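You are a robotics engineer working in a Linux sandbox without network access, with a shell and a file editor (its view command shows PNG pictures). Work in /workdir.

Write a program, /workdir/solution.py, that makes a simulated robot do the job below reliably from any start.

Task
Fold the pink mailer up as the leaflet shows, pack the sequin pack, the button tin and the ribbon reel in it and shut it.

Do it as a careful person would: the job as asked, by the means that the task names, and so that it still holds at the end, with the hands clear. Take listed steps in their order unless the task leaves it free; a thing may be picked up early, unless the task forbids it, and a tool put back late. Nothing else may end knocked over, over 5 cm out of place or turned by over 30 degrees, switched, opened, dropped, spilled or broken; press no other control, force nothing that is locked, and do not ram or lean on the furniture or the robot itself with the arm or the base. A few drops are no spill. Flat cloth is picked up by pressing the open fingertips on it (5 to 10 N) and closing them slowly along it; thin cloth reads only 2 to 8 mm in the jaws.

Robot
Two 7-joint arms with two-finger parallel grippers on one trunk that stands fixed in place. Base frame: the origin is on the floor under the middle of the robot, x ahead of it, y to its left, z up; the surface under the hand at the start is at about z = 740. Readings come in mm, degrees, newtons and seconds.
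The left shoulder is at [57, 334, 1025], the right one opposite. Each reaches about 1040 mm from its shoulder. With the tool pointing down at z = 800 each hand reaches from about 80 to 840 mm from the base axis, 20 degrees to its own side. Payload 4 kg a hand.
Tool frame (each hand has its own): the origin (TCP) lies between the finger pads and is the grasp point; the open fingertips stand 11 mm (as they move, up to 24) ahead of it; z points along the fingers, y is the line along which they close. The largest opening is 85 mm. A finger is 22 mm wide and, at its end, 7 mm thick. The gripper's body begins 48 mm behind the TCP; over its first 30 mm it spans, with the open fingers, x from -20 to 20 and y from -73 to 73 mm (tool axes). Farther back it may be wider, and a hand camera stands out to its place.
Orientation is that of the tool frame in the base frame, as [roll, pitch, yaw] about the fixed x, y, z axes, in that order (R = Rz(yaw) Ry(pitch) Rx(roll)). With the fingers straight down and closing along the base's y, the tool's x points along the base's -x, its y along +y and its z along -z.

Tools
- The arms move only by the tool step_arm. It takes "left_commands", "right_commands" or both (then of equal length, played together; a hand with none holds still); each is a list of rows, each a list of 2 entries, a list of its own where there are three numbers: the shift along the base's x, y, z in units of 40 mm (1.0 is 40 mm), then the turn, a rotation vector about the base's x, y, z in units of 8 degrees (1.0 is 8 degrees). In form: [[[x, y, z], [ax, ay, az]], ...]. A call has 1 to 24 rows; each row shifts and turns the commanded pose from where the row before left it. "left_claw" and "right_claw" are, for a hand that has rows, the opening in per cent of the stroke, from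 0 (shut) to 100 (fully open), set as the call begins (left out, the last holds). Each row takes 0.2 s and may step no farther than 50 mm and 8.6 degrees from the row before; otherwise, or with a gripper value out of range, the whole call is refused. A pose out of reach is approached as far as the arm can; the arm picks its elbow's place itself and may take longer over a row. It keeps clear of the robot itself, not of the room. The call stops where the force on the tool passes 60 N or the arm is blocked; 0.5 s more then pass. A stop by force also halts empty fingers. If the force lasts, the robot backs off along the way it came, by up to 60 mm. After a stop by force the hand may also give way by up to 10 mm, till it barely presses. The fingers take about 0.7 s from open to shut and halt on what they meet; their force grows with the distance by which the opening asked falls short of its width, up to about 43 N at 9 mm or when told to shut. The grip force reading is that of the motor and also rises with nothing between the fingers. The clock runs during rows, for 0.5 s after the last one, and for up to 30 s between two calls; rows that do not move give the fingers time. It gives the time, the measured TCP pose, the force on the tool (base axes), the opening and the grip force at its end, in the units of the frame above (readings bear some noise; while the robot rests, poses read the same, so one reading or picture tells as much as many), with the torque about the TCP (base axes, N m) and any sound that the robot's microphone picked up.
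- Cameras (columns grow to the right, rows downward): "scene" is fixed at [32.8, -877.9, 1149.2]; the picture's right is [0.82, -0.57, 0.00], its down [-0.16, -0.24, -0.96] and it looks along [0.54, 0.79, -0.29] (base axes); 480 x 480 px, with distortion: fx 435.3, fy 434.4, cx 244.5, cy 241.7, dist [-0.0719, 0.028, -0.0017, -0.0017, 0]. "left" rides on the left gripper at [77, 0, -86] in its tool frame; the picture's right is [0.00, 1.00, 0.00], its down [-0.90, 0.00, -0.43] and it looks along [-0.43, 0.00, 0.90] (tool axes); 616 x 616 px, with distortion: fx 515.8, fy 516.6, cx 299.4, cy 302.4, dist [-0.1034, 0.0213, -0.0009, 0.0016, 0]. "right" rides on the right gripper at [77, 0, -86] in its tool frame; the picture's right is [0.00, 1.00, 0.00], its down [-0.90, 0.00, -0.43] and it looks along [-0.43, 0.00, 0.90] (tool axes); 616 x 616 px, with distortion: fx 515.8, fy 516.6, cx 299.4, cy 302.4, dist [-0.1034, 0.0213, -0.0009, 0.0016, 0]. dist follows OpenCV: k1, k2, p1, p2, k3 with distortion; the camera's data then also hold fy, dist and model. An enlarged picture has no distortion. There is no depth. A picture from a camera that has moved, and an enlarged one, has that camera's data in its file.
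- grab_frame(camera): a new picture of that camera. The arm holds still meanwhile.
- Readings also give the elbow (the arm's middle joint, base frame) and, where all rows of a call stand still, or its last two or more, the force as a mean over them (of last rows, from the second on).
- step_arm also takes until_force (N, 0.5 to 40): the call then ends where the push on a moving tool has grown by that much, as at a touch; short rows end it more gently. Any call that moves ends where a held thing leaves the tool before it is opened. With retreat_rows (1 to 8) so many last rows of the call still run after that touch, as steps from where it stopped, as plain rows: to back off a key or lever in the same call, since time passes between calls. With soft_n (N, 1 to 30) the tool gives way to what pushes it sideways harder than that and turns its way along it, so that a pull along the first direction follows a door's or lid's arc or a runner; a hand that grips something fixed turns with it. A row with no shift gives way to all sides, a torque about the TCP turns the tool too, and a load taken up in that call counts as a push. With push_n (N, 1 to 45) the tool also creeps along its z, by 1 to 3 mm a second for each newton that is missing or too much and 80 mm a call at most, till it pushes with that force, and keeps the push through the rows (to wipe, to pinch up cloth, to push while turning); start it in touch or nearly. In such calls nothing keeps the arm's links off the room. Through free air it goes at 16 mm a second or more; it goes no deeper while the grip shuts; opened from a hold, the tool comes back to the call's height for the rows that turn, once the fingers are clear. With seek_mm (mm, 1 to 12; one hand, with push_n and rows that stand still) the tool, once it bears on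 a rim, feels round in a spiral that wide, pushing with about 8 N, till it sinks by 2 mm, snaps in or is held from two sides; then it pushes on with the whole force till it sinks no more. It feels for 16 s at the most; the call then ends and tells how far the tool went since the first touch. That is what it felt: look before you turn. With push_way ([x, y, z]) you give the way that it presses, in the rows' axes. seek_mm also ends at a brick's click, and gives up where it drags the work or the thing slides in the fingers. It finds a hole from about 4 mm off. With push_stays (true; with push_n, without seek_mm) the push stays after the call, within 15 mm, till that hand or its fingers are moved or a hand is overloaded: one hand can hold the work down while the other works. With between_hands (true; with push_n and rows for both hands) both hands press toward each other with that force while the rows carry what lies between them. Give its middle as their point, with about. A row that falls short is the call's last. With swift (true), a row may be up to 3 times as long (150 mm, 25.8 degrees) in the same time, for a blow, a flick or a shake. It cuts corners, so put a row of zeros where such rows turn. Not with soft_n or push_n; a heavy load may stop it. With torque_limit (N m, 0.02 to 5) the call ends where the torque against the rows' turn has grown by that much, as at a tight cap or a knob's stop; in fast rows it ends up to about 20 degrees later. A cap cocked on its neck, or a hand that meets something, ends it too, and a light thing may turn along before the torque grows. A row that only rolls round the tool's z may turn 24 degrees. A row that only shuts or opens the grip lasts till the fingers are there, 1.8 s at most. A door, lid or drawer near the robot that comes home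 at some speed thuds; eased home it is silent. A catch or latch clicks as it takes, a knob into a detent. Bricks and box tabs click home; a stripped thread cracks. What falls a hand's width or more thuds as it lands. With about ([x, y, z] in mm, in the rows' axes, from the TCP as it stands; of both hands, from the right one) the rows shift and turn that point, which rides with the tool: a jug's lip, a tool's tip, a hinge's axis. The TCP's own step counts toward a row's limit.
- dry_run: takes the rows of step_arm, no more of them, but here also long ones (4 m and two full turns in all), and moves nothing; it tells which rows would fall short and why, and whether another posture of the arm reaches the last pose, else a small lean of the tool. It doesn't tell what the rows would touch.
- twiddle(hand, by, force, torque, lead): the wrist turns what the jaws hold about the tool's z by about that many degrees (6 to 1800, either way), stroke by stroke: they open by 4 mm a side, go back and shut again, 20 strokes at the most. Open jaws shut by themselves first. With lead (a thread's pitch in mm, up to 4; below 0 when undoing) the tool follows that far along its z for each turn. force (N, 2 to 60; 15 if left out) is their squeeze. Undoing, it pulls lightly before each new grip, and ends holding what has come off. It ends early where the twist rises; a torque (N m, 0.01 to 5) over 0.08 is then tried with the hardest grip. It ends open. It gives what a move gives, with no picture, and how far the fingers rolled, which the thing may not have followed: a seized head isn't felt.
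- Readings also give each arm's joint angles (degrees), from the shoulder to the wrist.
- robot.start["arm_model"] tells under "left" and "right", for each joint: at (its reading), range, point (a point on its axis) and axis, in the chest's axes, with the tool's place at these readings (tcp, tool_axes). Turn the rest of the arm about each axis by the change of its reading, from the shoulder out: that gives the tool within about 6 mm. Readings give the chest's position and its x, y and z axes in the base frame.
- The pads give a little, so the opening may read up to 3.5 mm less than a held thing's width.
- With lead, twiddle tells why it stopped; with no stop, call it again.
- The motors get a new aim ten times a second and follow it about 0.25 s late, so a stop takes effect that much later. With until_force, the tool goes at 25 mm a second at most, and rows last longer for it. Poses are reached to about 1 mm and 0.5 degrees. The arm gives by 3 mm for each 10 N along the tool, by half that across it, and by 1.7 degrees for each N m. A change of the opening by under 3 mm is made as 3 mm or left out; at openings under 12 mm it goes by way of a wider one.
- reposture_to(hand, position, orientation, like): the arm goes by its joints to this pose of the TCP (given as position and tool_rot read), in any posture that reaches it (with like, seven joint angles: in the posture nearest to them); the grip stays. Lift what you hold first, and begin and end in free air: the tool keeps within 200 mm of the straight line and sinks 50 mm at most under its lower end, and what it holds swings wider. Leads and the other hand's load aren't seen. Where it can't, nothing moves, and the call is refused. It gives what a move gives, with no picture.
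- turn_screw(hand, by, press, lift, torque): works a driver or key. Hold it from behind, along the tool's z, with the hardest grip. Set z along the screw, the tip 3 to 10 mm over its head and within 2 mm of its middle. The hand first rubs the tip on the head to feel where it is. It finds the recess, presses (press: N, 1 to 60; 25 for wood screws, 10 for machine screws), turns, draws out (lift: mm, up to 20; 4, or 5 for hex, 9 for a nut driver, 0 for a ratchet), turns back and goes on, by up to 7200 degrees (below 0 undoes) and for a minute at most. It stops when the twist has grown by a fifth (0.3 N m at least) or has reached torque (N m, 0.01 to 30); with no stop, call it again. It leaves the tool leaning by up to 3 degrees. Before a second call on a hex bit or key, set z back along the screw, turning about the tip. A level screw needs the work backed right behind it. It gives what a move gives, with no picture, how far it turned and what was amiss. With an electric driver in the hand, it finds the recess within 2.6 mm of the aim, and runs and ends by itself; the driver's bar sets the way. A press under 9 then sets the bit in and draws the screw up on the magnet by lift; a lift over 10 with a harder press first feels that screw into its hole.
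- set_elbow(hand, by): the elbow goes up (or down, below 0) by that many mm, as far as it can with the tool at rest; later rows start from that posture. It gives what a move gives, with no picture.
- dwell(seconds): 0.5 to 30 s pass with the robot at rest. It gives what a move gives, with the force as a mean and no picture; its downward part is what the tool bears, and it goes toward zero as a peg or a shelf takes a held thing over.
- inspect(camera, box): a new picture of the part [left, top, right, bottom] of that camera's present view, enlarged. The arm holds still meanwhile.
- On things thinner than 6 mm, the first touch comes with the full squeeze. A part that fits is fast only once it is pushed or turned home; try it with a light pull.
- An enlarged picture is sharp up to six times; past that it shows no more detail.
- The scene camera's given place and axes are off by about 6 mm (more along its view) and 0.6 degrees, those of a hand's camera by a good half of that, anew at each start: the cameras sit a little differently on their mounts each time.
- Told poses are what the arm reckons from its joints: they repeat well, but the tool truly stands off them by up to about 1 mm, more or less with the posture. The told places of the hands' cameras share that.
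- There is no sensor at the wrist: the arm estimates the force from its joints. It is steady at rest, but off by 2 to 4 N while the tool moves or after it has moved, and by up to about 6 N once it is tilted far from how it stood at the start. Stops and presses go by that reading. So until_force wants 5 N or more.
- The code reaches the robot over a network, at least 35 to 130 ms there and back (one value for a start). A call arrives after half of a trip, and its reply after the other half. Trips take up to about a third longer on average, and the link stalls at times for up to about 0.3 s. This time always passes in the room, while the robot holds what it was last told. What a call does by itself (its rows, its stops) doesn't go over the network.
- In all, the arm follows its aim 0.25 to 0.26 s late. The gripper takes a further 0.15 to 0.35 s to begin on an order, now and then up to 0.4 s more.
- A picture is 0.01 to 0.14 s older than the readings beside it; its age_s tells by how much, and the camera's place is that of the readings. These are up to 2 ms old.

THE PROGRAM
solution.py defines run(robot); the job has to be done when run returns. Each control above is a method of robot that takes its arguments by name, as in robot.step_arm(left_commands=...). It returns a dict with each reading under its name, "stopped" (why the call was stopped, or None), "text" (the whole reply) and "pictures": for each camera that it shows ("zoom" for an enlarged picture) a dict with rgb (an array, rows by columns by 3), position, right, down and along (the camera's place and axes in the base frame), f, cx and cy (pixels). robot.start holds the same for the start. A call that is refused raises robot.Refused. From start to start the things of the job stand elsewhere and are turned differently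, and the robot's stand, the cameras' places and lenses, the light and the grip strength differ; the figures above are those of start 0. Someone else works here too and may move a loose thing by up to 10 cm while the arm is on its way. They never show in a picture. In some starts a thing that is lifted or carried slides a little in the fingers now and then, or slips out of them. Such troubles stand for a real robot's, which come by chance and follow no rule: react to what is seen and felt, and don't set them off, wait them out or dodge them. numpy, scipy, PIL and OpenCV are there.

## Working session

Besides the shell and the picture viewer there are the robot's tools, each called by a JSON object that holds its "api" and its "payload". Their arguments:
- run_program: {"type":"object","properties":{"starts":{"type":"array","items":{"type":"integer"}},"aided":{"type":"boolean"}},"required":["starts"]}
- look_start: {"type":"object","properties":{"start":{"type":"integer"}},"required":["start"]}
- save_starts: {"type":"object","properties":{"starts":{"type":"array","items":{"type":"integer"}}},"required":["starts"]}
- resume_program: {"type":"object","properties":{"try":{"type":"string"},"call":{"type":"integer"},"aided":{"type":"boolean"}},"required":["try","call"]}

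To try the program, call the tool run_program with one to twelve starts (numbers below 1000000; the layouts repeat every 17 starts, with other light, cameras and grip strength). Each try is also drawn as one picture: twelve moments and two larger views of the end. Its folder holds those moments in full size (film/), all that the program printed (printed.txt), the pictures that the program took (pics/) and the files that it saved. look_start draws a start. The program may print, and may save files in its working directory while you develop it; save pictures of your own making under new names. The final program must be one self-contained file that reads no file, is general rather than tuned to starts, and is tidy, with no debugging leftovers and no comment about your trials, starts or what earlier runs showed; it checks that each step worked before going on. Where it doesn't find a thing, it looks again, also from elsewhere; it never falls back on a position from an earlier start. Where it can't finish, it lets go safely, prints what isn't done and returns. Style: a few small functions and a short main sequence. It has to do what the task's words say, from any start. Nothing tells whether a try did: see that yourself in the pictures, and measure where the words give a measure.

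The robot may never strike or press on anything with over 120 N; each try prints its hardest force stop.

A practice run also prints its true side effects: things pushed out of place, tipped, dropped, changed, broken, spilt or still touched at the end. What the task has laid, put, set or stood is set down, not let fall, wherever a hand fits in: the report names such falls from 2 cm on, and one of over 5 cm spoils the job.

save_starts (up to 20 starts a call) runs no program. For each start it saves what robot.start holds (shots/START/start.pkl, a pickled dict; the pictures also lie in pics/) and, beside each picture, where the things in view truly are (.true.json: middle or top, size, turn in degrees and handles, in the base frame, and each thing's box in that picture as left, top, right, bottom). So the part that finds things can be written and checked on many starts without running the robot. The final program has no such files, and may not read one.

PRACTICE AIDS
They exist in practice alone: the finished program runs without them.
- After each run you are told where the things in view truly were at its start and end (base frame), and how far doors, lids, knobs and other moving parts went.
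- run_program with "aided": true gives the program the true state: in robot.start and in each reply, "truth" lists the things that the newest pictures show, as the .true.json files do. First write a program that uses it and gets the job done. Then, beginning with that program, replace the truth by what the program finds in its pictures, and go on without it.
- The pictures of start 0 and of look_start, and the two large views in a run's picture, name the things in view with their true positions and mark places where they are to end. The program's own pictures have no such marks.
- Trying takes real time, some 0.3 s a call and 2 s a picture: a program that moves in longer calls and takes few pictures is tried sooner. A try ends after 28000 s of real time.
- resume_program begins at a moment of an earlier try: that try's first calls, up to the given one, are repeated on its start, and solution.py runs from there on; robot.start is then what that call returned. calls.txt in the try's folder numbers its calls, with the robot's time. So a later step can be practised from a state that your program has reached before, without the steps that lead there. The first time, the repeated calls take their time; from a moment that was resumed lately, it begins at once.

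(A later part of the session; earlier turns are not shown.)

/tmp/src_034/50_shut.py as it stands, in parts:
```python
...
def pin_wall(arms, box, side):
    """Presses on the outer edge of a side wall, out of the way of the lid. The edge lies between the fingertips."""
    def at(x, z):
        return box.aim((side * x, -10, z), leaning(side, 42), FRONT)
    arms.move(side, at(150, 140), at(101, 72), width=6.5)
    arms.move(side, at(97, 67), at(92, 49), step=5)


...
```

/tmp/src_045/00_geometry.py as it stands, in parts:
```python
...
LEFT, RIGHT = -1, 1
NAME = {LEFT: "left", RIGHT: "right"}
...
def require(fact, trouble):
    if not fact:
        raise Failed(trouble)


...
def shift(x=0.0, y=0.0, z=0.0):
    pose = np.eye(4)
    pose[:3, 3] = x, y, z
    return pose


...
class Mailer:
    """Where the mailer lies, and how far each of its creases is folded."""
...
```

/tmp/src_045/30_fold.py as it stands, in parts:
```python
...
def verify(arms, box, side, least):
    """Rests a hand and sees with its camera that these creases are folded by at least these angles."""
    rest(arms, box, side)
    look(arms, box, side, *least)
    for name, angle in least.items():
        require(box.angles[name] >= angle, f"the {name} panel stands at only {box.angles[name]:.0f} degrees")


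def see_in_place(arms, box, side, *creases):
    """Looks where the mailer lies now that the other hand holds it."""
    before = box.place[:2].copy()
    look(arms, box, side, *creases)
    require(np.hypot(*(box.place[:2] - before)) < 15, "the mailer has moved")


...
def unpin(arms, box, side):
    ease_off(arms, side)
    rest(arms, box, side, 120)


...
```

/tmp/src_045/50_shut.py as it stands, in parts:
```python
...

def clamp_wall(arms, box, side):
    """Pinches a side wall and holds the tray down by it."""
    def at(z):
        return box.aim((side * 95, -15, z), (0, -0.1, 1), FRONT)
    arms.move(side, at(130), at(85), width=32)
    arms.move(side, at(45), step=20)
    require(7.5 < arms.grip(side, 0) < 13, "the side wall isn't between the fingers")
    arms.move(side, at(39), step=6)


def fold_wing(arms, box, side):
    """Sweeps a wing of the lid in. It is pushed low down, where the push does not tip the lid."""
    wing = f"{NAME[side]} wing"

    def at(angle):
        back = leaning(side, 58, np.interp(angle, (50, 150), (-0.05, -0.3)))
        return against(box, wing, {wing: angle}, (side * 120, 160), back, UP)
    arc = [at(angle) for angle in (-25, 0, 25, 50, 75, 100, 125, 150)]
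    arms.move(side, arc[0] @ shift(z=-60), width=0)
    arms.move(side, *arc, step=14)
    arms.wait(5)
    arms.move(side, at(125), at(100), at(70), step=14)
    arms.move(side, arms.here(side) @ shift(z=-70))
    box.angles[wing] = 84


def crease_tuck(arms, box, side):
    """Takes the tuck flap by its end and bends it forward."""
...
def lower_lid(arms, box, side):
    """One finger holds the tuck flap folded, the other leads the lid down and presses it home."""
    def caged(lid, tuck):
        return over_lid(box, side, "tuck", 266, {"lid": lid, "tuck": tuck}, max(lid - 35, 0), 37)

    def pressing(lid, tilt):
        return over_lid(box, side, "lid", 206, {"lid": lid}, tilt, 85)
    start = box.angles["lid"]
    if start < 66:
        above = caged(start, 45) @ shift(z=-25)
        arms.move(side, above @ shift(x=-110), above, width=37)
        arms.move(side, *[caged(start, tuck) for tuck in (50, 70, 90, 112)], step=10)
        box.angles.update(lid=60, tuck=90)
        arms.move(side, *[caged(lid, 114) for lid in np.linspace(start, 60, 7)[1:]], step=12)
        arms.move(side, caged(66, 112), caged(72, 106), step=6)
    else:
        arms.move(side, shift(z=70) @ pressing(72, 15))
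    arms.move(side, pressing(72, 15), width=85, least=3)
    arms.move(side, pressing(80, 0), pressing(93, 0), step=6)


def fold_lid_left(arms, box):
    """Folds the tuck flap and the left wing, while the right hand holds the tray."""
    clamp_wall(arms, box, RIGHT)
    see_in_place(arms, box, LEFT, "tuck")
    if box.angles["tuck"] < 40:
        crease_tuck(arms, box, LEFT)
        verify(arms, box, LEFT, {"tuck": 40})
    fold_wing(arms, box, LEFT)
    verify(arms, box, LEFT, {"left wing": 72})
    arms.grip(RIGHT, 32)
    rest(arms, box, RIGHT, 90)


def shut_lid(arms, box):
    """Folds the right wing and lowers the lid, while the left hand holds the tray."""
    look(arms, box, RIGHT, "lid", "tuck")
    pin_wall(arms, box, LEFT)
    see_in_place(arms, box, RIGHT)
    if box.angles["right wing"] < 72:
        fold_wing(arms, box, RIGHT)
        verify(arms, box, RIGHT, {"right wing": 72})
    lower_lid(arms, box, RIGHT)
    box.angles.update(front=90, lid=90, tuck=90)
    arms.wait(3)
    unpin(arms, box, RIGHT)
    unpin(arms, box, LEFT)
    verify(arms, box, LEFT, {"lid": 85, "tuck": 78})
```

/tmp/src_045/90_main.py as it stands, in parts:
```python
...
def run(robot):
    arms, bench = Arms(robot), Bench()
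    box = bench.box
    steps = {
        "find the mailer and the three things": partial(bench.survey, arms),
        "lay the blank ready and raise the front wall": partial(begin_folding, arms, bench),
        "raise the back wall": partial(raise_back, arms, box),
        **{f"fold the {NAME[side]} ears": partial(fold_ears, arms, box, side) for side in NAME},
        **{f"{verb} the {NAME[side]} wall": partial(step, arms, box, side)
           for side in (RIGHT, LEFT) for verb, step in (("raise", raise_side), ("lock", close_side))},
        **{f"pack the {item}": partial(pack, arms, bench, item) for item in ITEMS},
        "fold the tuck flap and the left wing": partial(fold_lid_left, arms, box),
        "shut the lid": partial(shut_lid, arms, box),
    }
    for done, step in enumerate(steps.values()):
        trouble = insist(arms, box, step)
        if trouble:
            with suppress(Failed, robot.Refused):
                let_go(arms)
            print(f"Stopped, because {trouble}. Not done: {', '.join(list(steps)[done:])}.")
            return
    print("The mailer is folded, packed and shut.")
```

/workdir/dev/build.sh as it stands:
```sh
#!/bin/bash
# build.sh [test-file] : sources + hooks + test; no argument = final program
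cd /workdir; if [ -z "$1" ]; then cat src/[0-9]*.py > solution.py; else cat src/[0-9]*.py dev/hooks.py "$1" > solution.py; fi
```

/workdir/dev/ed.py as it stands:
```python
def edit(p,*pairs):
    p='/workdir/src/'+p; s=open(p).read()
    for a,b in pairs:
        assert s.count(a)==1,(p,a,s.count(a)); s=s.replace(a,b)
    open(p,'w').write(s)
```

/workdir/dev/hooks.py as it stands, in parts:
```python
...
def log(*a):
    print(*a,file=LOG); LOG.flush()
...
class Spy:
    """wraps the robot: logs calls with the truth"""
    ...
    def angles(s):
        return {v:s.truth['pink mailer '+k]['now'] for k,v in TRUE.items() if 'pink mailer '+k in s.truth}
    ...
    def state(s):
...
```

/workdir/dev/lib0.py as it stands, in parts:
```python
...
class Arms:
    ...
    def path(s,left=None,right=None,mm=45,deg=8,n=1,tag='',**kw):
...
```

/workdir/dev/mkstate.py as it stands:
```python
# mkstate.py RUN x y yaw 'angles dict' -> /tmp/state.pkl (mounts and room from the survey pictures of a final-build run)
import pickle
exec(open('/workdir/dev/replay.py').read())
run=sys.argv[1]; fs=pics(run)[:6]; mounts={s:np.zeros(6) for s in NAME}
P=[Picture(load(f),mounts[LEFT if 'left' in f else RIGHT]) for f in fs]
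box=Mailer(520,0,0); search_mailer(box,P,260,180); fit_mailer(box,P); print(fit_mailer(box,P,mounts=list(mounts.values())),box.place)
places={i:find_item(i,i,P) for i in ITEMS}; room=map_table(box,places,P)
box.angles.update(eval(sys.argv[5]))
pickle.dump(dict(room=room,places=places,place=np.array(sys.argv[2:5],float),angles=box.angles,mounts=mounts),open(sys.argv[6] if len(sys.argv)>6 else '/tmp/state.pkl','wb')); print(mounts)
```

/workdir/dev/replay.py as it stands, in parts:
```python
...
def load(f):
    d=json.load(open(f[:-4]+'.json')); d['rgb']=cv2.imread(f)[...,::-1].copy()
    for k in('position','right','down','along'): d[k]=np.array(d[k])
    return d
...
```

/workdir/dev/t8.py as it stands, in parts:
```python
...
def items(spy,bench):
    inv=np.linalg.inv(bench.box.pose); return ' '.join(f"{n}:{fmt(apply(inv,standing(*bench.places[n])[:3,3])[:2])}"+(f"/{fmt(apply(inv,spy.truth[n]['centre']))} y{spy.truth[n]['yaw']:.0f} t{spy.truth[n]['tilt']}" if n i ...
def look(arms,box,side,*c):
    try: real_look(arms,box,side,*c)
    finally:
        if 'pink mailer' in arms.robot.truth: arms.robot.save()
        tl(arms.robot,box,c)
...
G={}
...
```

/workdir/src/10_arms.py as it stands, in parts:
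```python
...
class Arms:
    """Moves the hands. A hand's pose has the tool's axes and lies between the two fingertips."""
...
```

View /tmp/o.png

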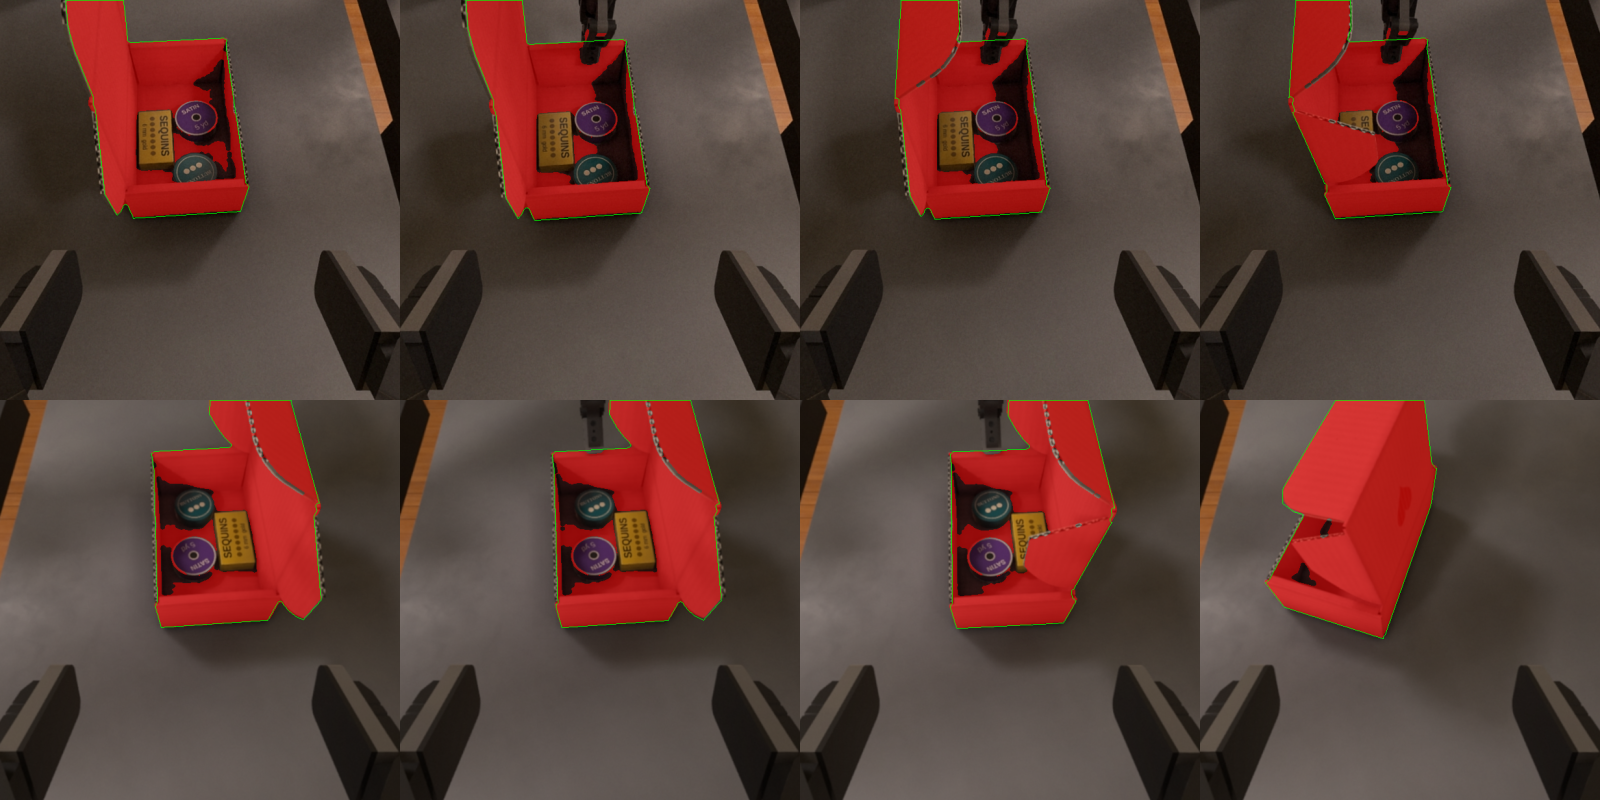

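```bash
cd /workdir; cat > dev/t10.py <<'E'
# start 59, from the look before lower_lid
import pickle
def run(robot):
    spy=Spy(robot); spy.Refused=robot.Refused; st=pickle.load(open('/workdir/dev/state59.pkl','rb'))
    arms=Arms(spy); arms.mounts=st['mounts']; box=Mailer(481.0,131.3,-86.7); spy.box=box; box.angles=st['angles']
    box.angles.update({'front':89,'back':90.2,'lid':-1.6,'tuck':53.7,'left wing':83.7,'right wing':85.9})
    log(spy.state())
    real=arms.move; n=[0]
    def move(*a,**k):
        r=real(*a,**k); n[0]+=1
        if n[0]>=3:
            spy.grab_frame(camera='left'); spy.grab_frame(camera='right'); spy.last={}; log('   all',spy.state())
        return r
    arms.move=move
    try: lower_lid(arms,box,RIGHT)
    except Failed as e: log(repr(e))
E
dev/build.sh dev/t10.py
```

```text
(no output)
```

{"api": "resume_program", "payload": {"try": "045_start59", "call": 435, "aided": true}}

```text
start 59: the program ran to its end; ended at 747 s after 6 calls; force stops 0; side effects: trim mailer lid is still touched; trim mailer flap is still touched; trim mailer left roll is still touched; picture: runs/047_start59/film.png
truly, at the start (base frame, mm): pink mailer middle [564.0, 41.0, 741.0], turned 11.0 degrees; sequin pack middle [321.0, 197.0, 748.0], turned 119.0 degrees; pink mailer inside top [563.0, 45.0, 743.0], turned 11.0 degrees; button tin middle [415.0, -100.0, 748.0], turned -73.0 degrees; ribbon reel middle [446.0, -438.0, 748.0], turned -155.0 degrees; pink mailer lid middle [530.0, 218.0, 741.0], turned to -0.0 degrees (shut 90.0, open 0.0); pink mailer left lid wing middle [421.0, 197.0, 741.0], turned to 0.0 degrees (shut 90.0, open 0.0); pink mailer tuck flap middle [514.0, 301.0, 741.0], turned to -0.0 degrees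 (shut 90.0, open 0.0); pink mailer back wall middle [547.0, 130.0, 741.0], turned to -0.0 degrees (shut 90.0, open 0.0); pink mailer left back ear middle [428.0, 106.0, 741.0], turned to 0.0 degrees (shut 90.0, open 0.0); pink mailer right lid wing middle [638.0, 239.0, 741.0], turned to 0.0 degrees (shut 90.0, open 0.0); pink mailer left front ear middle [462.0, -69.0, 741.0], turned to -0.0 degrees (shut 90.0, open 0.0); pink mailer right back ear middle [666.0, 152.0, 741.0], turned to 0.0 degrees (shut 90.0, open 0.0); pink mailer front wall middle [581.0, -47.0, 741.0], turned to 0.0 degrees (shut 90.0, open 0.0); pink mailer left outer wall middle [436.0, 17.0, 741.0], turned to -0.0 degrees (shut 90.0, open 0.0); pink mailer left wall top middle [402.0, 10.0, 741.0], turned to 0.0 degrees (shut 90.0, open 0.0)
truly, at the end (base frame, mm): pink mailer middle [438.0, 123.0, 741.0], turned -107.0 degrees; sequin pack middle [471.0, 115.0, 751.0], turned 74.0 degrees; pink mailer inside top [442.0, 121.0, 743.0], turned -107.0 degrees; button tin middle [444.0, 178.0, 751.0], turned 9.0 degrees; ribbon reel middle [416.0, 108.0, 751.0], turned -172.0 degrees; pink mailer tuck flap middle [452.0, 118.0, 882.0], turned to 161.6 degrees (shut 90.0, open 0.0); pink mailer left wall top middle [467.0, 214.0, 804.0], turned to 95.2 degrees (shut 90.0, open 0.0); pink mailer lid middle [472.0, 112.0, 857.0], turned to 22.2 degrees (shut 90.0, open 0.0); pink mailer left lid wing middle [479.0, 207.0, 849.0], turned to 77.3 degrees (shut 90.0, open 0.0); pink mailer left outer wall middle [468.0, 217.0, 773.0], turned to 89.6 degrees (shut 90.0, open 0.0); pink mailer left inner wall middle [466.0, 210.0, 773.0], turned to 85.2 degrees (shut 90.0, open 0.0); pink mailer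 left front ear middle [435.0, 223.0, 772.0], turned to 89.5 degrees (shut 90.0, open 0.0); pink mailer right lid wing middle [425.0, 35.0, 849.0], turned to 88.2 degrees (shut 90.0, open 0.0); pink mailer back wall middle [494.0, 105.0, 773.0], turned to 91.2 degrees (shut 90.0, open 0.0); pink mailer front wall middle [382.0, 140.0, 773.0], turned to 89.6 degrees (shut 90.0, open 0.0); pink mailer right wall top middle [410.0, 32.0, 804.0], turned to 91.8 degrees (shut 90.0, open 0.0)
truly, parts that move: pink mailer lid turns from 90 (shut) to 0 (open) degrees: -0 at the start, -2.9 to 23.3 on the way, 22.2 at the end; pink mailer left lid wing turns from 90 (shut) to 0 (open) degrees: 0 at the start, 0 to 79.1 on the way, 77.3 at the end; pink mailer tuck flap turns from 90 (shut) to 0 (open) degrees: -0 at the start, -0 to 161.6 on the way, 161.6 at the end; pink mailer back wall turns from 90 (shut) to 0 (open) degrees: -0 at the start, -0 to 91.2 on the way, 91.2 at the end; pink mailer left back ear turns from 90 (shut) to 0 (open) degrees: 0 at the start, 0 to 90.2 on the way, 89.5 at the end; pink mailer right lid wing turns from 90 (shut) to 0 (open) degrees: 0 at the start, 0 to 154.4 on the way, 88.2 at the end; pink mailer left front ear turns from 90 (shut) to 0 (open) degrees: -0 at the start, -0 to 90.2 on the way, 89.5 at the end; pink mailer right back ear turns from 90 (shut) to 0 (open) degrees: 0 at the start, 0 to 89.5 on the way, 89.5 at the end
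```

```bash
cd /workdir; cut -c1-300 runs/047_start59/log.txt; ls runs/047_start59/pics | tail -20
```

```text
M479,130,741,-86,0 F=90 B=90 lid=-1 tuck=53 Lt=92 Li=88 Lo=90 Lw=79 Lfe=90 Lbe=90 Rw=88
1 lower_lid t739 l(-96,-11,61) F-5,1,29 r(-9,61,226) F1,1,-1 w36.7 
2 lower_lid t742 r(-10,51,174) F1,-1,6 M479,129,741,-86,0 lid=2 tuck=100
3 lower_lid t744 l(-92,-15,61) F2,-6,28 r(-4,-12,119) F8,14,25 M450,123,742,-102,0 B=91 lid=23 tuck=145 Lt=96 Li=84 Lw=77
   all M450,123,742,-102,0 F=90 B=91 lid=23 tuck=145 Lt=96 Li=84 Lo=90 Lw=77 Lfe=90 Rt=92 Rw=88
6 lower_lid t747 l(-91,-16,62) F-0,0,2 r(-3,-9,119) F2,-1,6 M438,123,741,-107,0 lid=22 tuck=162 stopped in row 6 (right hand): the arm was blocked; the commanded pose is now the measured one
Failed('a hand has run into something')
488_right.json
488_right.png
492_left.json
492_left.png
493_right.json
493_right.png
```

```bash
cd /workdir; for r in runs/03[23]_* runs/044*; do echo "== $r"; awk '/STAGE fold_lid_left/{f=1} f' $r/log.txt | grep -E "fold_wing|lower_lid" | grep -E "w=|lid=" | sed -E 's/ t[0-9]+//; s/ M[0-9,-]+//' | cut -c1-110 | head -12; done | head -150
```

```text
== runs/032_start18
329 fold_wing l(-63,34,102) F-1,1,1 lid=-1 Lw=142
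331 fold_wing l(-107,30,101) F3,1,2 Lw=82
345 fold_wing r(64,35,104) F-2,-2,-5 lid=-3 Rw=150
347 fold_wing r(106,32,103) F-2,1,-6 Rw=87
348 fold_wing r(165,24,141) F-3,-0,-3 lid=-1
354 lower_lid r(19,50,173) F-1,-3,3 lid=2 tuck=101
355 lower_lid r(19,-30,99) F-0,-3,-0 lid=58 tuck=110 Lw=89 Rw=88
356 lower_lid r(19,-39,79) F-3,-1,0 lid=70 tuck=104
357 lower_lid r(19,-63,79) F-2,-2,-2 w85.3 lid=77 tuck=100
358 lower_lid r(19,-69,61) F-0,-3,0 lid=91 tuck=88
== runs/032_start21
343 fold_wing l(-63,34,102) F-4,-1,-3 lid=-1 Lw=141
344 fold_wing Lw=139
345 fold_wing l(-105,32,103) F-1,0,-2 Lw=80
359 fold_wing r(63,34,103) F3,-3,1 Rw=152
361 fold_wing r(106,31,103) F0,-1,1 Rw=88
368 lower_lid r(21,50,174) F1,-2,8 lid=3 tuck=102
369 lower_lid r(20,-29,99) F0,-2,4 lid=58 tuck=110 Lw=89 Rt=89
370 lower_lid r(21,-38,80) F2,-1,4 lid=71 tuck=103
371 lower_lid r(20,-63,80) F1,0,0 w84.6 lid=73
372 lower_lid r(20,-68,62) F2,-1,6 lid=91 tuck=88
== runs/032_start24
358 fold_wing l(-64,32,103) F1,-2,0 lid=-2 Lw=140
360 fold_wing l(-106,30,102) F2,-1,-2 Lw=80
374 fold_wing r(63,34,104) F4,0,2 lid=-3 Rw=152
376 fold_wing r(106,32,103) F-1,0,1 Rw=88
377 fold_wing r(165,25,141) F0,1,1 B=90 lid=-1
383 lower_lid r(20,50,173) F2,-1,6 lid=2 tuck=102
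384 lower_lid r(20,-29,100) F1,2,1 lid=58 tuck=109 Lw=90
385 lower_lid r(20,-38,81) F-0,0,2 lid=70 tuck=103
386 lower_lid r(20,-62,79) F1,0,1 w85.2 lid=75 tuck=101
387 lower_lid r(20,-67,62) F-1,1,3 lid=91 tuck=88 Lw=88
== runs/032_start28
332 fold_wing l(-64,33,102) F-2,-3,1 lid=-1 Lw=139
333 fold_wing Lw=137
334 fold_wing l(-107,29,101) F-1,-1,1 Lw=79
348 fold_wing r(64,33,103) F-0,-0,0 lid=-2 Rw=152
350 fold_wing r(106,30,103) F-2,1,0 Rw=88
357 lower_lid r(19,51,174) F-1,-2,8 lid=3 tuck=104
358 lower_lid l(-94,-10,61) F-4,-5,26 r(19,-28,101) F-2,-1,4 lid=56 tuck=117 Lw=89
359 lower_lid r(20,-37,80) F-3,2,4 lid=70 tuck=114
360 lower_lid r(20,-61,79) F-0,-0,2 w85.2 lid=73 tuck=102
361 lower_lid r(19,-67,63) F-2,0,3 lid=91 tuck=88
== runs/032_start29
== runs/032_start30
332 fold_wing l(-64,32,102) F1,-1,-1 lid=-2 Lw=141
333 fold_wing Lw=140
334 fold_wing l(-106,29,102) F1,-2,-2 Lw=80
348 fold_wing r(64,35,103) F-1,-1,0 lid=-3 Rw=151
350 fold_wing r(106,31,103) F-2,0,-1 Rw=88
351 fold_wing r(165,24,140) F-2,2,0 B=90 lid=-1
357 lower_lid r(19,50,174) F-1,-1,7 lid=2 tuck=103
358 lower_lid r(20,-27,101) F-2,4,0 lid=55 tuck=117 Lw=91
359 lower_lid r(20,-37,81) F-1,4,2 lid=69 tuck=111 Lw=92 Rw=89
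360 lower_lid r(19,-62,80) F-0,1,-0 w85.1 lid=73 tuck=102 Lw=93
361 lower_lid r(19,-67,62) F-1,-1,4 lid=91 tuck=88 Lw=88
== runs/032_start31
341 fold_wing l(-64,32,102) F-6,-4,5 lid=-1 Lw=143
342 fold_wing Lw=142
343 fold_wing l(-106,30,102) F-3,-1,5 Lw=83
357 fold_wing r(63,34,104) F2,0,-3 lid=-4 Rw=148
359 fold_wing r(106,31,104) F-1,-0,-2 Rw=86
360 fold_wing r(166,23,140) F-2,1,-4 lid=-1
366 lower_lid r(20,51,174) F1,-1,4 lid=2 tuck=102
367 lower_lid r(20,-29,99) F-1,-1,0 lid=58 tuck=112 Lw=90 Rw=88
368 lower_lid r(20,-39,80) F-1,-1,1 lid=70 tuck=105
369 lower_lid r(20,-63,80) F-1,0,-1 w85.3 lid=75 tuck=101 Lw=88
370 lower_lid r(20,-68,62) F3,0,2 lid=91 tuck=88
== runs/032_start33
339 fold_wing l(-64,32,103) F-1,-1,2 lid=-2 Lw=140
341 fold_wing l(-105,28,102) F0,-1,2 Lw=81
355 fold_wing r(64,35,103) F2,-2,0 lid=-3 Rw=149
357 fold_wing r(107,31,103) F-1,-1,-1 Rw=87
358 fold_wing r(166,24,139) F-1,-1,-1 lid=-1
364 lower_lid l(-96,-9,62) F-5,-2,29 r(19,51,174) F1,-2,6 lid=2 tuck=103
365 lower_lid r(20,-27,101) F-2,1,2 lid=56 tuck=114 Lw=89 Rw=88
366 lower_lid r(21,-37,82) F-3,1,3 lid=69 tuck=108
367 lower_lid r(20,-60,81) F-1,1,1 w85.1 lid=73 tuck=102
368 lower_lid r(20,-67,64) F-1,-0,4 lid=90 tuck=90
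== runs/033_start29
377 fold_wing l(-64,34,103) F-5,1,0 lid=-1 Lw=141
378 fold_wing Lw=140
379 fold_wing l(-106,31,102) F-2,1,1 Lw=81
393 fold_wing r(63,35,104) F1,-2,0 lid=-3 Rw=150
395 fold_wing r(106,31,103) F-2,-0,2 Rw=87
396 fold_wing r(165,23,141) F-2,-0,-2 lid=-1
402 lower_lid r(20,49,173) F1,-3,6 lid=3 tuck=102
403 lower_lid r(20,-30,100) F-4,-2,3 lid=58 tuck=108 Lw=89 Rw=88
404 lower_lid r(20,-38,81) F-3,2,2 lid=70 tuck=103
405 lower_lid r(20,-62,80) F-1,1,-0 w85.2 lid=74 tuck=102
406 lower_lid r(20,-68,62) F-1,1,1 lid=91 tuck=88
== runs/033_start36
347 fold_wing l(-63,32,101) F-2,-1,-1 lid=-1 Lw=140
349 fold_wing l(-105,29,102) F1,1,0 Lw=81
363 fold_wing r(63,34,103) F2,-3,1 lid=-4 Rw=152
365 fold_wing r(107,32,103) F-1,-2,2 Rw=89
366 fold_wing r(165,24,140) F1,-0,1 lid=-1
372 lower_lid r(20,49,173) F2,-2,6 lid=2 tuck=103
373 lower_lid r(19,-31,99) F2,-1,2 lid=58 tuck=110 Lw=90
374 lower_lid l(-95,-11,60) F-6,-4,26 r(20,-39,81) F3,-0,1 lid=70 tuck=104
375 lower_lid r(20,-65,79) F2,-2,-1 w84.8 lid=72 tuck=102
376 lower_lid r(19,-69,62) F-1,-3,4 lid=91 tuck=88 Lw=88
== runs/033_start37
394 fold_wing l(-63,33,102) F-2,-2,0 lid=-2 Lw=140 Rt=94
395 fold_wing Lw=139
396 fold_wing l(-106,30,103) F1,0,0 Lw=81
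410 fold_wing r(64,34,104) F2,-3,0 lid=-2 Rw=150
412 fold_wing r(106,31,103) F-1,-2,-1 Rw=87
413 fold_wing r(165,24,140) F0,-1,-2 lid=-1
419 lower_lid r(20,50,174) F0,-1,5 lid=3 tuck=102
420 lower_lid r(19,-29,99) F-1,1,2 lid=58 tuck=110 Lw=89 Rw=88
421 lower_lid r(20,-38,80) F-1,1,2 lid=70 tuck=105
422 lower_lid r(20,-63,79) F1,1,-1 w85.1 lid=76 tuck=101
423 lower_lid r(20,-69,62) F-0,1,5 lid=91 tuck=88 Lw=88
== runs/033_start40
348 fold_wing l(-64,32,102) F-4,2,-0 lid=-1 Lw=138
350 fold_wing l(-106,29,102) F1,2,1 Lw=80
364 fold_wing r(63,35,103) F1,-1,-4 lid=-3 Rw=154
365 fold_wing Rw=152
366 fold_wing r(106,31,103) F-1,1,-3 Rw=89
367 fold_wing r(166,25,140) F-2,1,-3 lid=-1
373 lower_lid l(-96,-11,61) F-8,-1,26 r(20,51,174) F-1,-1,6 lid=2 tuck=102
374 lower_lid r(19,-25,100) F-2,3,4 lid=58 tuck=126 Lw=89
375 lower_lid r(19,-37,81) F-0,-1,1 lid=70 tuck=108
376 lower_lid r(19,-62,80) F-2,2,1 w84.8 lid=73 tuck=102
377 lower_lid r(19,-67,63) F-2,1,3 lid=91 tuck=89
== runs/033_start42
405 fold_wing l(-62,35,103) F-1,-1,0 lid=-2 Lw=144
406 fold_wing Lw=142
407 fold_wing l(-106,31,103) F-0,1,-0 Lw=82
408 fold_wing l(-165,24,140) F2,2,-1 lid=-1
421 fold_wing r(64,35,103) F2,3,5 lid=-3 Rw=151
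422 fold_wing Rw=150
423 fold_wing r(106,31,104) F-1,1,4 Rw=87
424 fold_wing r(165,24,141) F-0,2,4 B=90 lid=-1
430 lower_lid r(19,49,173) F0,-3,9 lid=2 tuck=101
431 lower_lid r(19,-29,98) F-0,-0,5 lid=57 tuck=113 Lw=89 Rw=88
432 lower_lid r(20,-38,79) F0,3,6 lid=70 tuck=107
433 lower_lid r(20,-63,79) F1,-1,2 w85.3 lid=72 tuck=102
== runs/033_start43
369 fold_wing l(-63,33,102) F0,-3,-1 lid=-1 Lw=142
370 fold_wing r(96,-15,44) F0,-0,5 Lw=140
371 fold_wing l(-106,29,102) F3,-2,1 Lw=81
385 fold_wing r(63,34,103) F2,0,-2 lid=-3 Lt=94 Rw=150
387 fold_wing r(106,31,103) F-0,1,-1 Rw=87
388 fold_wing r(166,23,141) F-0,1,-1 lid=-1
394 lower_lid r(19,50,174) F-0,-1,6 lid=2 tuck=101
395 lower_lid r(19,-29,101) F-0,2,2 lid=56 tuck=116 Lw=89 Rw=88
396 lower_lid r(20,-38,81) F-1,3,1 lid=70 tuck=109
```

```bash
cd /workdir; python3 - <<'E'
import sys; sys.path.insert(0,'dev')
from ed import edit
edit('50_shut.py',
('''    arc = [at(angle) for angle in (-25, 0, 25, 50, 75, 100, 125, 150)]
    arms.move(side, arc[0] @ shift(z=-60), width=0)
''','''    pin_wall(arms, box, -side)
    see_in_place(arms, box, side, "lid")
    arc = [at(angle) for angle in (-25, 0, 25, 50, 75, 100, 125, 150)]
    arms.move(side, arc[0] @ shift(z=-60), width=0)
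'''),
('''    box.angles[wing] = 84
''','''    box.angles[wing] = 84
    verify(arms, box, side, {wing: 72})
    unpin(arms, box, -side)
'''),
('''def fold_lid_left(arms, box):
    """Folds the tuck flap and the left wing, while the right hand holds the tray."""''','''def fold_tuck(arms, box):
    """Folds the tuck flap, while the right hand holds the tray."""'''),
('''    fold_wing(arms, box, LEFT)
    verify(arms, box, LEFT, {"left wing": 72})
''',''),
('''    """Folds the right wing and lowers the lid, while the left hand holds the tray."""
    look(arms, box, RIGHT, "lid", "tuck")
    pin_wall(arms, box, LEFT)
    see_in_place(arms, box, RIGHT)
    if box.angles["right wing"] < 72:
        fold_wing(arms, box, RIGHT)
        verify(arms, box, RIGHT, {"right wing": 72})
''','''    """Folds the wings and lowers the lid, while the left hand holds the tray."""
    look(arms, box, RIGHT, "lid", "tuck")
    for side, name in NAME.items():
        if box.angles[f"{name} wing"] < 72:
            fold_wing(arms, box, side)
    pin_wall(arms, box, LEFT)
    see_in_place(arms, box, RIGHT)
'''))
edit('90_main.py',('"fold the tuck flap and the left wing": partial(fold_lid_left, arms, box),','"fold the tuck flap": partial(fold_tuck, arms, box),'),('"shut the lid"','"fold the wings and shut the lid"'))
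E
python3 dev/mkstate.py 045_start59 478.5 129.4 -85.8 "{**{f'{n} {p}':90 for n in ('left','right') for p in ('outer','top','inner','front ear','back ear')},'front':89,'back':90,'tuck':0,'left wing':4}" /workdir/dev/state59a.pkl
echo "G.update(skip='fold_tuck',state='/workdir/dev/state59a.pkl')" > dev/resume.txt; dev/build.sh dev/t8.py
```

```text
0.8783321941216679 [563.11842898  42.73334676  11.10343738]
{-1: array([ 0.01280244,  1.96781932,  2.28293667, -0.21543653, -0.07891268,
       -0.34408533]), 1: array([  0.84519406, -10.39333421,   1.95567205,  -0.58200104,
         0.1759184 ,  -0.12870738])}
```

{"api": "resume_program", "payload": {"try": "045_start59", "call": 392, "aided": true}}

```text
start 59: the program ran to its end; ended at 883 s after 122 calls; force stops 0; side effects: none; picture: runs/048_start59/film.png
truly, at the start (base frame, mm): pink mailer middle [564.0, 41.0, 741.0], turned 11.0 degrees; sequin pack middle [321.0, 197.0, 748.0], turned 119.0 degrees; pink mailer inside top [563.0, 45.0, 743.0], turned 11.0 degrees; button tin middle [415.0, -100.0, 748.0], turned -73.0 degrees; ribbon reel middle [446.0, -438.0, 748.0], turned -155.0 degrees; pink mailer lid middle [530.0, 218.0, 741.0], turned to -0.0 degrees (shut 90.0, open 0.0); pink mailer left lid wing middle [421.0, 197.0, 741.0], turned to 0.0 degrees (shut 90.0, open 0.0); pink mailer tuck flap middle [514.0, 301.0, 741.0], turned to -0.0 degrees (shut 90.0, open 0.0); pink mailer back wall middle [547.0, 130.0, 741.0], turned to -0.0 degrees (shut 90.0, open 0.0); pink mailer left back ear middle [428.0, 106.0, 741.0], turned to 0.0 degrees (shut 90.0, open 0.0); pink mailer right lid wing middle [638.0, 239.0, 741.0], turned to 0.0 degrees (shut 90.0, open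 0.0); pink mailer left front ear middle [462.0, -69.0, 741.0], turned to -0.0 degrees (shut 90.0, open 0.0); pink mailer right back ear middle [666.0, 152.0, 741.0], turned to 0.0 degrees (shut 90.0, open 0.0); pink mailer front wall middle [581.0, -47.0, 741.0], turned to 0.0 degrees (shut 90.0, open 0.0); pink mailer left outer wall middle [436.0, 17.0, 741.0], turned to -0.0 degrees (shut 90.0, open 0.0); pink mailer left wall top middle [402.0, 10.0, 741.0], turned to 0.0 degrees (shut 90.0, open 0.0)
truly, at the end (base frame, mm): pink mailer middle [385.0, 129.0, 741.0], turned -122.0 degrees; pink mailer right wall top middle [334.0, 48.0, 804.0], turned to 91.5 degrees (shut 90.0, open 0.0); pink mailer left wall top middle [435.0, 210.0, 804.0], turned to 94.0 degrees (shut 90.0, open 0.0); pink mailer right lid wing middle [339.0, 55.0, 780.0], turned to 89.0 degrees (shut 90.0, open 0.0); pink mailer right outer wall middle [333.0, 45.0, 773.0], turned to 89.6 degrees (shut 90.0, open 0.0); pink mailer right inner wall middle [336.0, 51.0, 773.0], turned to 87.9 degrees (shut 90.0, open 0.0); pink mailer left lid wing middle [431.0, 203.0, 780.0], turned to 88.7 degrees (shut 90.0, open 0.0); pink mailer left outer wall middle [437.0, 212.0, 773.0], turned to 89.6 degrees (shut 90.0, open 0.0); pink mailer left inner wall middle [433.0, 207.0, 773.0], turned to 85.7 degrees (shut 90.0, open 0.0); pink mailer lid middle [385.0, 129.0, 804.0], turned to 89.9 degrees (shut 90.0, open 0.0); pink mailer back wall middle [434.0, 98.0, 773.0], turned to 91.1 degrees (shut 90.0, open 0.0); pink mailer front wall middle [334.0, 160.0, 773.0], turned to 89.4 degrees (shut 90.0, open 0.0); pink mailer tuck flap middle [339.0, 157.0, 775.0], turned to 95.7 degrees (shut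 90.0, open 0.0)
truly, parts that move: pink mailer lid turns from 90 (shut) to 0 (open) degrees: -0 at the start, -4 to 91.4 on the way, 89.9 at the end; pink mailer left lid wing turns from 90 (shut) to 0 (open) degrees: 0 at the start, -11.6 to 139.7 on the way, 88.7 at the end; pink mailer tuck flap turns from 90 (shut) to 0 (open) degrees: -0 at the start, -0.9 to 162 on the way, 95.7 at the end; pink mailer back wall turns from 90 (shut) to 0 (open) degrees: -0 at the start, -0 to 92 on the way, 91.1 at the end; pink mailer left back ear turns from 90 (shut) to 0 (open) degrees: 0 at the start, -16.1 to 135.4 on the way, 89.5 at the end; pink mailer right lid wing turns from 90 (shut) to 0 (open) degrees: 0 at the start, 0 to 152.4 on the way, 89 at the end; pink mailer left front ear turns from 90 (shut) to 0 (open) degrees: -0 at the start, -24.4 to 140.3 on the way, 89.5 at the end; pink mailer right back ear turns from 90 (shut) to 0 (open) degrees: 0 at the start, -16.1 to 144.4 on the way, 89.5 at the end
The mailer is folded, packed and shut.
```

```bash
cd /workdir; grep -v " rest " runs/048_start59/log.txt | cut -c1-200
```

```text
STAGE fold_tuck after call 0
1 clamp_wall t656 l(-211,-0,235) F-0,1,-0 r(96,-16,86) F0,0,-2 w32.0 M479,128,741,-86,0 F=89 B=89 Lw=4 Rt=92 Ri=87 Ro=90 Rfe=90 Rbe=90
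2 clamp_wall t657 r(95,-16,45) F-1,1,1 
3 clamp_wall t659 r(96,-16,45) F-0,0,1 w9.5 M479,129,742,-86,0 Ri=88
4 clamp_wall t660 r(95,-16,45) F2,-2,10 M479,130,741,-86,0
5 look 
  SEEN 478,131,-86 err -0.8,1.3,0.4 tuck=0/0
6 crease_tuck t666 l(-191,59,266) F0,2,-2 w40.0 M479,131,741,-86,0
7 crease_tuck t667 l(-126,58,237) F-1,2,-0 w40.0 
8 crease_tuck t668 l(-63,59,208) F1,0,-1 
9 crease_tuck t670 l(-62,59,208) F1,2,-0 w2.9 lid=1
10 crease_tuck t674 l(-64,29,172) F0,-3,4 M480,132,741,-86,0 lid=3 tuck=102 Lt=92
11 crease_tuck t675 
12 crease_tuck t677 l(-63,34,196) F-0,1,1 tuck=53 Rt=93
13 crease_tuck t679 l(-64,34,196) F0,2,-1 w30.1 M480,131,741,-86,0 lid=2
14 crease_tuck t681 l(-191,-29,180) F-1,0,0 M479,131,741,-86,0
18 look M479,131,741,-86,0
  SEEN 478,132,-85 err -0.6,1.1,0.4 tuck=53/53
19 fold_tuck t691 r(98,-17,40) F-0,-1,-1 w32.4 Rt=92
STAGE shut_lid after call 22
23 look 
  SEEN 480,134,-86 err 0.9,2.3,0.1 lid=0/1 tuck=54/53
24 pin_wall t701 r(101,-10,72) F-1,1,-0 w5.9 
25 pin_wall t703 r(95,-8,62) F8,-3,26 M480,136,741,-86,0
26 look 
  SEEN 479,137,-85 err -0.8,1.3,0.5 lid=-1/1
27 fold_wing t705 l(-160,85,135) F1,2,-0 w0.0 
28 fold_wing t709 l(-63,32,102) F-2,-0,-0 Lw=140
29 fold_wing t715 M480,137,741,-86,0
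30 fold_wing t716 l(-105,29,102) F-1,1,-1 Lw=81
31 fold_wing t718 l(-165,23,139) F0,2,-1 lid=-1
34 look 
  SEEN 480,139,-86 err -0.3,2.2,0.5 Lw=85/81
35 ease_off t723 r(99,-10,84) F-1,1,-0  stopped in row 2 (right hand): the held thing left the tool; the commanded pose is now the measured one
39 pin_wall t732 l(-101,-11,73) F0,1,-2 w5.9 
40 pin_wall t734 l(-96,-10,62) F-11,-3,27 
41 look 
  SEEN 481,139,-86 err 1.4,1.6,0.0 lid=-2/-1
42 fold_wing t736 r(160,87,134) F-1,-1,0 w0.0 
43 fold_wing t740 r(63,35,103) F1,-1,1 M480,136,741,-87,0 lid=-4 Rw=152
44 fold_wing t746 M480,136,741,-86,0
45 fold_wing t747 r(106,32,103) F-1,-0,-0 Rw=89
46 fold_wing t749 r(165,25,140) F-1,0,-1 lid=-1
50 look 
  SEEN 482,137,-87 err 1.8,1.8,-0.3 Rw=86/89
51 ease_off t754 l(-95,-15,85) F0,2,-1 
55 pin_wall t763 l(-102,-10,73) F-0,0,-1 w5.6 
56 pin_wall t765 l(-97,-9,62) F-10,-4,29 
57 look 
  SEEN 482,137,-87 err 1.7,1.7,-0.2
58 lower_lid t768 r(-10,62,227) F0,0,-0 w36.7 
59 lower_lid t771 r(-11,51,174) F1,-1,6 lid=2 tuck=100
60 lower_lid t774 l(-91,-11,61) F-2,-5,27 r(-5,-12,118) F7,13,23 M449,128,742,-103,0 B=91 lid=24 tuck=145 Lt=96 Li=84 Lw=78
61 lower_lid t777 l(-90,-12,63) F-0,1,4 r(-3,-8,119) F2,-1,6 M439,128,741,-108,0 lid=22 tuck=162 stopped in row 6 (right hand): the arm was blocked; the commanded pose is now the measured one
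FAILED shut_lid Failed('a hand has run into something')
62 let_go t779 l(-90,-12,61) F-0,-0,-3 w30.4 lid=24 Lt=94 Li=86 Lw=94
63 let_go t781 l(-165,-11,160) F-0,1,-1 Lw=81
64 let_go t783 r(-4,-10,118) F1,-3,4 w60.8 M440,128,741,-107,0 lid=18 tuck=118
65 let_go t784 r(-4,-78,221) F1,-1,-0 M424,127,741,-102,0 lid=10 tuck=95
72 look 
  SEEN 426,129,-102 err 1.5,1.5,-0.1 lid=9/10 tuck=95/95
73 pin_wall t801 l(-102,-10,72) F0,1,-1 w5.9 
74 pin_wall t803 l(-97,-10,62) F-9,-6,27 
75 look 
  SEEN 426,129,-101 err 1.5,1.9,0.2
76 lower_lid t806 r(-9,31,220) F-1,-0,-1 w36.7 M425,127,741,-102,0
77 lower_lid t808 r(-10,29,163) F-1,-0,0 tuck=108
78 lower_lid t811 l(-91,-12,61) F-1,-8,27 r(-9,-25,100) F-0,6,4 M388,131,741,-121,0 lid=40 tuck=151 Lt=95 Li=85 Lw=89
79 lower_lid t813 l(-92,-12,63) F-1,1,3 r(-10,-38,81) F0,-1,3 lid=61 tuck=148 stopped in row 6 (right hand): the held thing left the tool; the commanded pose is now the measured one
80 lower_lid t814 r(-10,-63,79) F0,1,2 w85.1 M386,131,741,-122,0 tuck=95
81 lower_lid t816 r(-12,-66,66) F1,3,10 F=91 lid=84 tuck=68
82 shut_lid t820 
83 ease_off t821 r(-10,-69,94) F0,1,-1 lid=61 tuck=76
87 ease_off t827 l(-92,-12,96) F1,2,-1 M386,131,742,-122,0
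93 look 
  SEEN 383,136,-124 err -2.9,4.6,-2.5 lid=53/51 tuck=78/76
FAILED shut_lid Failed('the lid panel stands at only 53 degrees')
100 look 
  SEEN 387,133,-122 err 1.1,1.5,-0.2 lid=51/51 tuck=76/76
101 pin_wall t846 l(-101,-10,72) F1,1,-2 w5.6 
102 pin_wall t848 l(-96,-11,62) F-8,-5,26 M386,131,741,-122,0
103 look 
  SEEN 387,133,-122 err 0.9,1.7,-0.3
104 lower_lid t852 r(-10,-52,162) F1,-0,-1 w36.7 
105 lower_lid t854 r(-10,-25,112) F0,-2,-0 tuck=106
106 lower_lid t856 r(-10,-31,98) F2,-0,1 lid=60
107 lower_lid t858 r(-11,-40,79) F2,0,2 lid=72 tuck=103
108 lower_lid t860 r(-10,-64,79) F1,1,-0 w85.1 Li=86
109 lower_lid t862 r(-11,-70,61) F-0,1,1 F=90 lid=91 tuck=96
110 shut_lid t865 
111 ease_off t866 r(-10,-69,95) F0,1,-1 
115 ease_off t873 l(-93,-10,84) F-1,2,-3 M385,129,741,-122,0 Lt=94
122 look 
  SEEN 384,130,-122 err -0.5,1.2,0.0 lid=90/90 tuck=90/96
  ITEMS sequin pack:-24,-90/0,31,11 y58 t0 button tin:177,146/-54,-13,11 y-7 t0 ribbon reel:450,354/22,-21,11 y174 t0
END 122 12 cpu s
```

```bash
cd /workdir; python3 - <<'E'
import sys; sys.path.insert(0,'dev')
from ed import edit
edit('50_shut.py',
('''def clamp_wall(''','''# How far the finger sweeps each wing, for it to spring back to just short of square.
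WING_SWEEP = {LEFT: 162, RIGHT: 150}


def clamp_wall('''),
('(-25, 0, 25, 50, 75, 100, 125, 150)]','(-25, 0, 25, 50, 75, 100, 125, WING_SWEEP[side])]'),
('''    for side, name in NAME.items():
        if box.angles[f"{name} wing"] < 72:
            fold_wing(arms, box, side)
''','''    if box.angles["lid"] < 20:
        for side in NAME:
            fold_wing(arms, box, side)
'''),
('''        arms.move(side, *[caged(lid, 114) for lid in np.linspace(start, 60, 7)[1:]], step=12)
''','''        arc = [caged(lid, 114) for lid in np.linspace(start, 60, 7)[1:]]
        require(arms.move(side, *arc, step=12, until_force=12), "the lid catches on the way down")
'''))
E
cat dev/t8.py > dev/t11.py; cat >> dev/t11.py <<'E'
real_fold_wing=fold_wing; WS=dict(WING_SWEEP); NW=[0]
def fold_wing(arms,box,side):
    NW[0]+=1; WING_SWEEP.update(WS)
    if NW[0]<=2: WING_SWEEP.update(G.get('sweep',{}))
    real_fold_wing(arms,box,side)
E
echo "G.update(skip='fold_tuck',state='/workdir/dev/state59a.pkl',sweep={LEFT:145})" > dev/resume.txt; dev/build.sh dev/t11.py
```

```text
(no output)
```

{"api": "resume_program", "payload": {"try": "045_start59", "call": 392, "aided": true}}

```text
start 59: the program ran to its end; ended at 986 s after 178 calls; force stops 0; side effects: none; picture: runs/049_start59/film.png
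truly, at the start (base frame, mm): pink mailer middle [564.0, 41.0, 741.0], turned 11.0 degrees; sequin pack middle [321.0, 197.0, 748.0], turned 119.0 degrees; pink mailer inside top [563.0, 45.0, 743.0], turned 11.0 degrees; button tin middle [415.0, -100.0, 748.0], turned -73.0 degrees; ribbon reel middle [446.0, -438.0, 748.0], turned -155.0 degrees; pink mailer lid middle [530.0, 218.0, 741.0], turned to -0.0 degrees (shut 90.0, open 0.0); pink mailer left lid wing middle [421.0, 197.0, 741.0], turned to 0.0 degrees (shut 90.0, open 0.0); pink mailer tuck flap middle [514.0, 301.0, 741.0], turned to -0.0 degrees (shut 90.0, open 0.0); pink mailer back wall middle [547.0, 130.0, 741.0], turned to -0.0 degrees (shut 90.0, open 0.0); pink mailer left back ear middle [428.0, 106.0, 741.0], turned to 0.0 degrees (shut 90.0, open 0.0); pink mailer right lid wing middle [638.0, 239.0, 741.0], turned to 0.0 degrees (shut 90.0, open 0.0); pink mailer left front ear middle [462.0, -69.0, 741.0], turned to -0.0 degrees (shut 90.0, open 0.0); pink mailer right back ear middle [666.0, 152.0, 741.0], turned to 0.0 degrees (shut 90.0, open 0.0); pink mailer front wall middle [581.0, -47.0, 741.0], turned to 0.0 degrees (shut 90.0, open 0.0); pink mailer left outer wall middle [436.0, 17.0, 741.0], turned to -0.0 degrees (shut 90.0, open 0.0); pink mailer left wall top middle [402.0, 10.0, 741.0], turned to 0.0 degrees (shut 90.0, open 0.0)
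truly, at the end (base frame, mm): pink mailer middle [467.0, 133.0, 741.0], turned -93.0 degrees; pink mailer right wall top middle [462.0, 38.0, 804.0], turned to 90.8 degrees (shut 90.0, open 0.0); pink mailer left wall top middle [472.0, 228.0, 804.0], turned to 92.7 degrees (shut 90.0, open 0.0); pink mailer right lid wing middle [462.0, 45.0, 781.0], turned to 89.0 degrees (shut 90.0, open 0.0); pink mailer right outer wall middle [462.0, 34.0, 773.0], turned to 89.6 degrees (shut 90.0, open 0.0); pink mailer left lid wing middle [471.0, 220.0, 781.0], turned to 89.0 degrees (shut 90.0, open 0.0); pink mailer right inner wall middle [462.0, 41.0, 773.0], turned to 88.5 degrees (shut 90.0, open 0.0); pink mailer left outer wall middle [472.0, 231.0, 773.0], turned to 89.6 degrees (shut 90.0, open 0.0); pink mailer left inner wall middle [472.0, 224.0, 773.0], turned to 86.6 degrees (shut 90.0, open 0.0); pink mailer lid middle [467.0, 133.0, 804.0], turned to 89.1 degrees (shut 90.0, open 0.0); pink mailer tuck flap middle [411.0, 136.0, 776.0], turned to 90.5 degrees (shut 90.0, open 0.0); pink mailer back wall middle [525.0, 129.0, 773.0], turned to 91.1 degrees (shut 90.0, open 0.0); pink mailer front wall middle [408.0, 136.0, 773.0], turned to 89.2 degrees (shut 90.0, open 0.0); leaflet middle [725.0, -395.0, 873.0], turned -92.0 degrees
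truly, parts that move: pink mailer lid turns from 90 (shut) to 0 (open) degrees: -0 at the start, -3.2 to 89.2 on the way, 89.1 at the end; pink mailer left lid wing turns from 90 (shut) to 0 (open) degrees: 0 at the start, 0 to 150.5 on the way, 89 at the end; pink mailer tuck flap turns from 90 (shut) to 0 (open) degrees: -0 at the start, -1 to 133.2 on the way, 90.5 at the end; pink mailer back wall turns from 90 (shut) to 0 (open) degrees: -0 at the start, -0 to 91.2 on the way, 91.1 at the end; pink mailer left back ear turns from 90 (shut) to 0 (open) degrees: 0 at the start, 0 to 90.2 on the way, 89.5 at the end; pink mailer right lid wing turns from 90 (shut) to 0 (open) degrees: 0 at the start, 0 to 151.9 on the way, 89 at the end; pink mailer left front ear turns from 90 (shut) to 0 (open) degrees: -0 at the start, -0 to 90.2 on the way, 89.5 at the end; pink mailer right back ear turns from 90 (shut) to 0 (open) degrees: 0 at the start, 0 to 90.2 on the way, 90.2 at the end
The mailer is folded, packed and shut.
```

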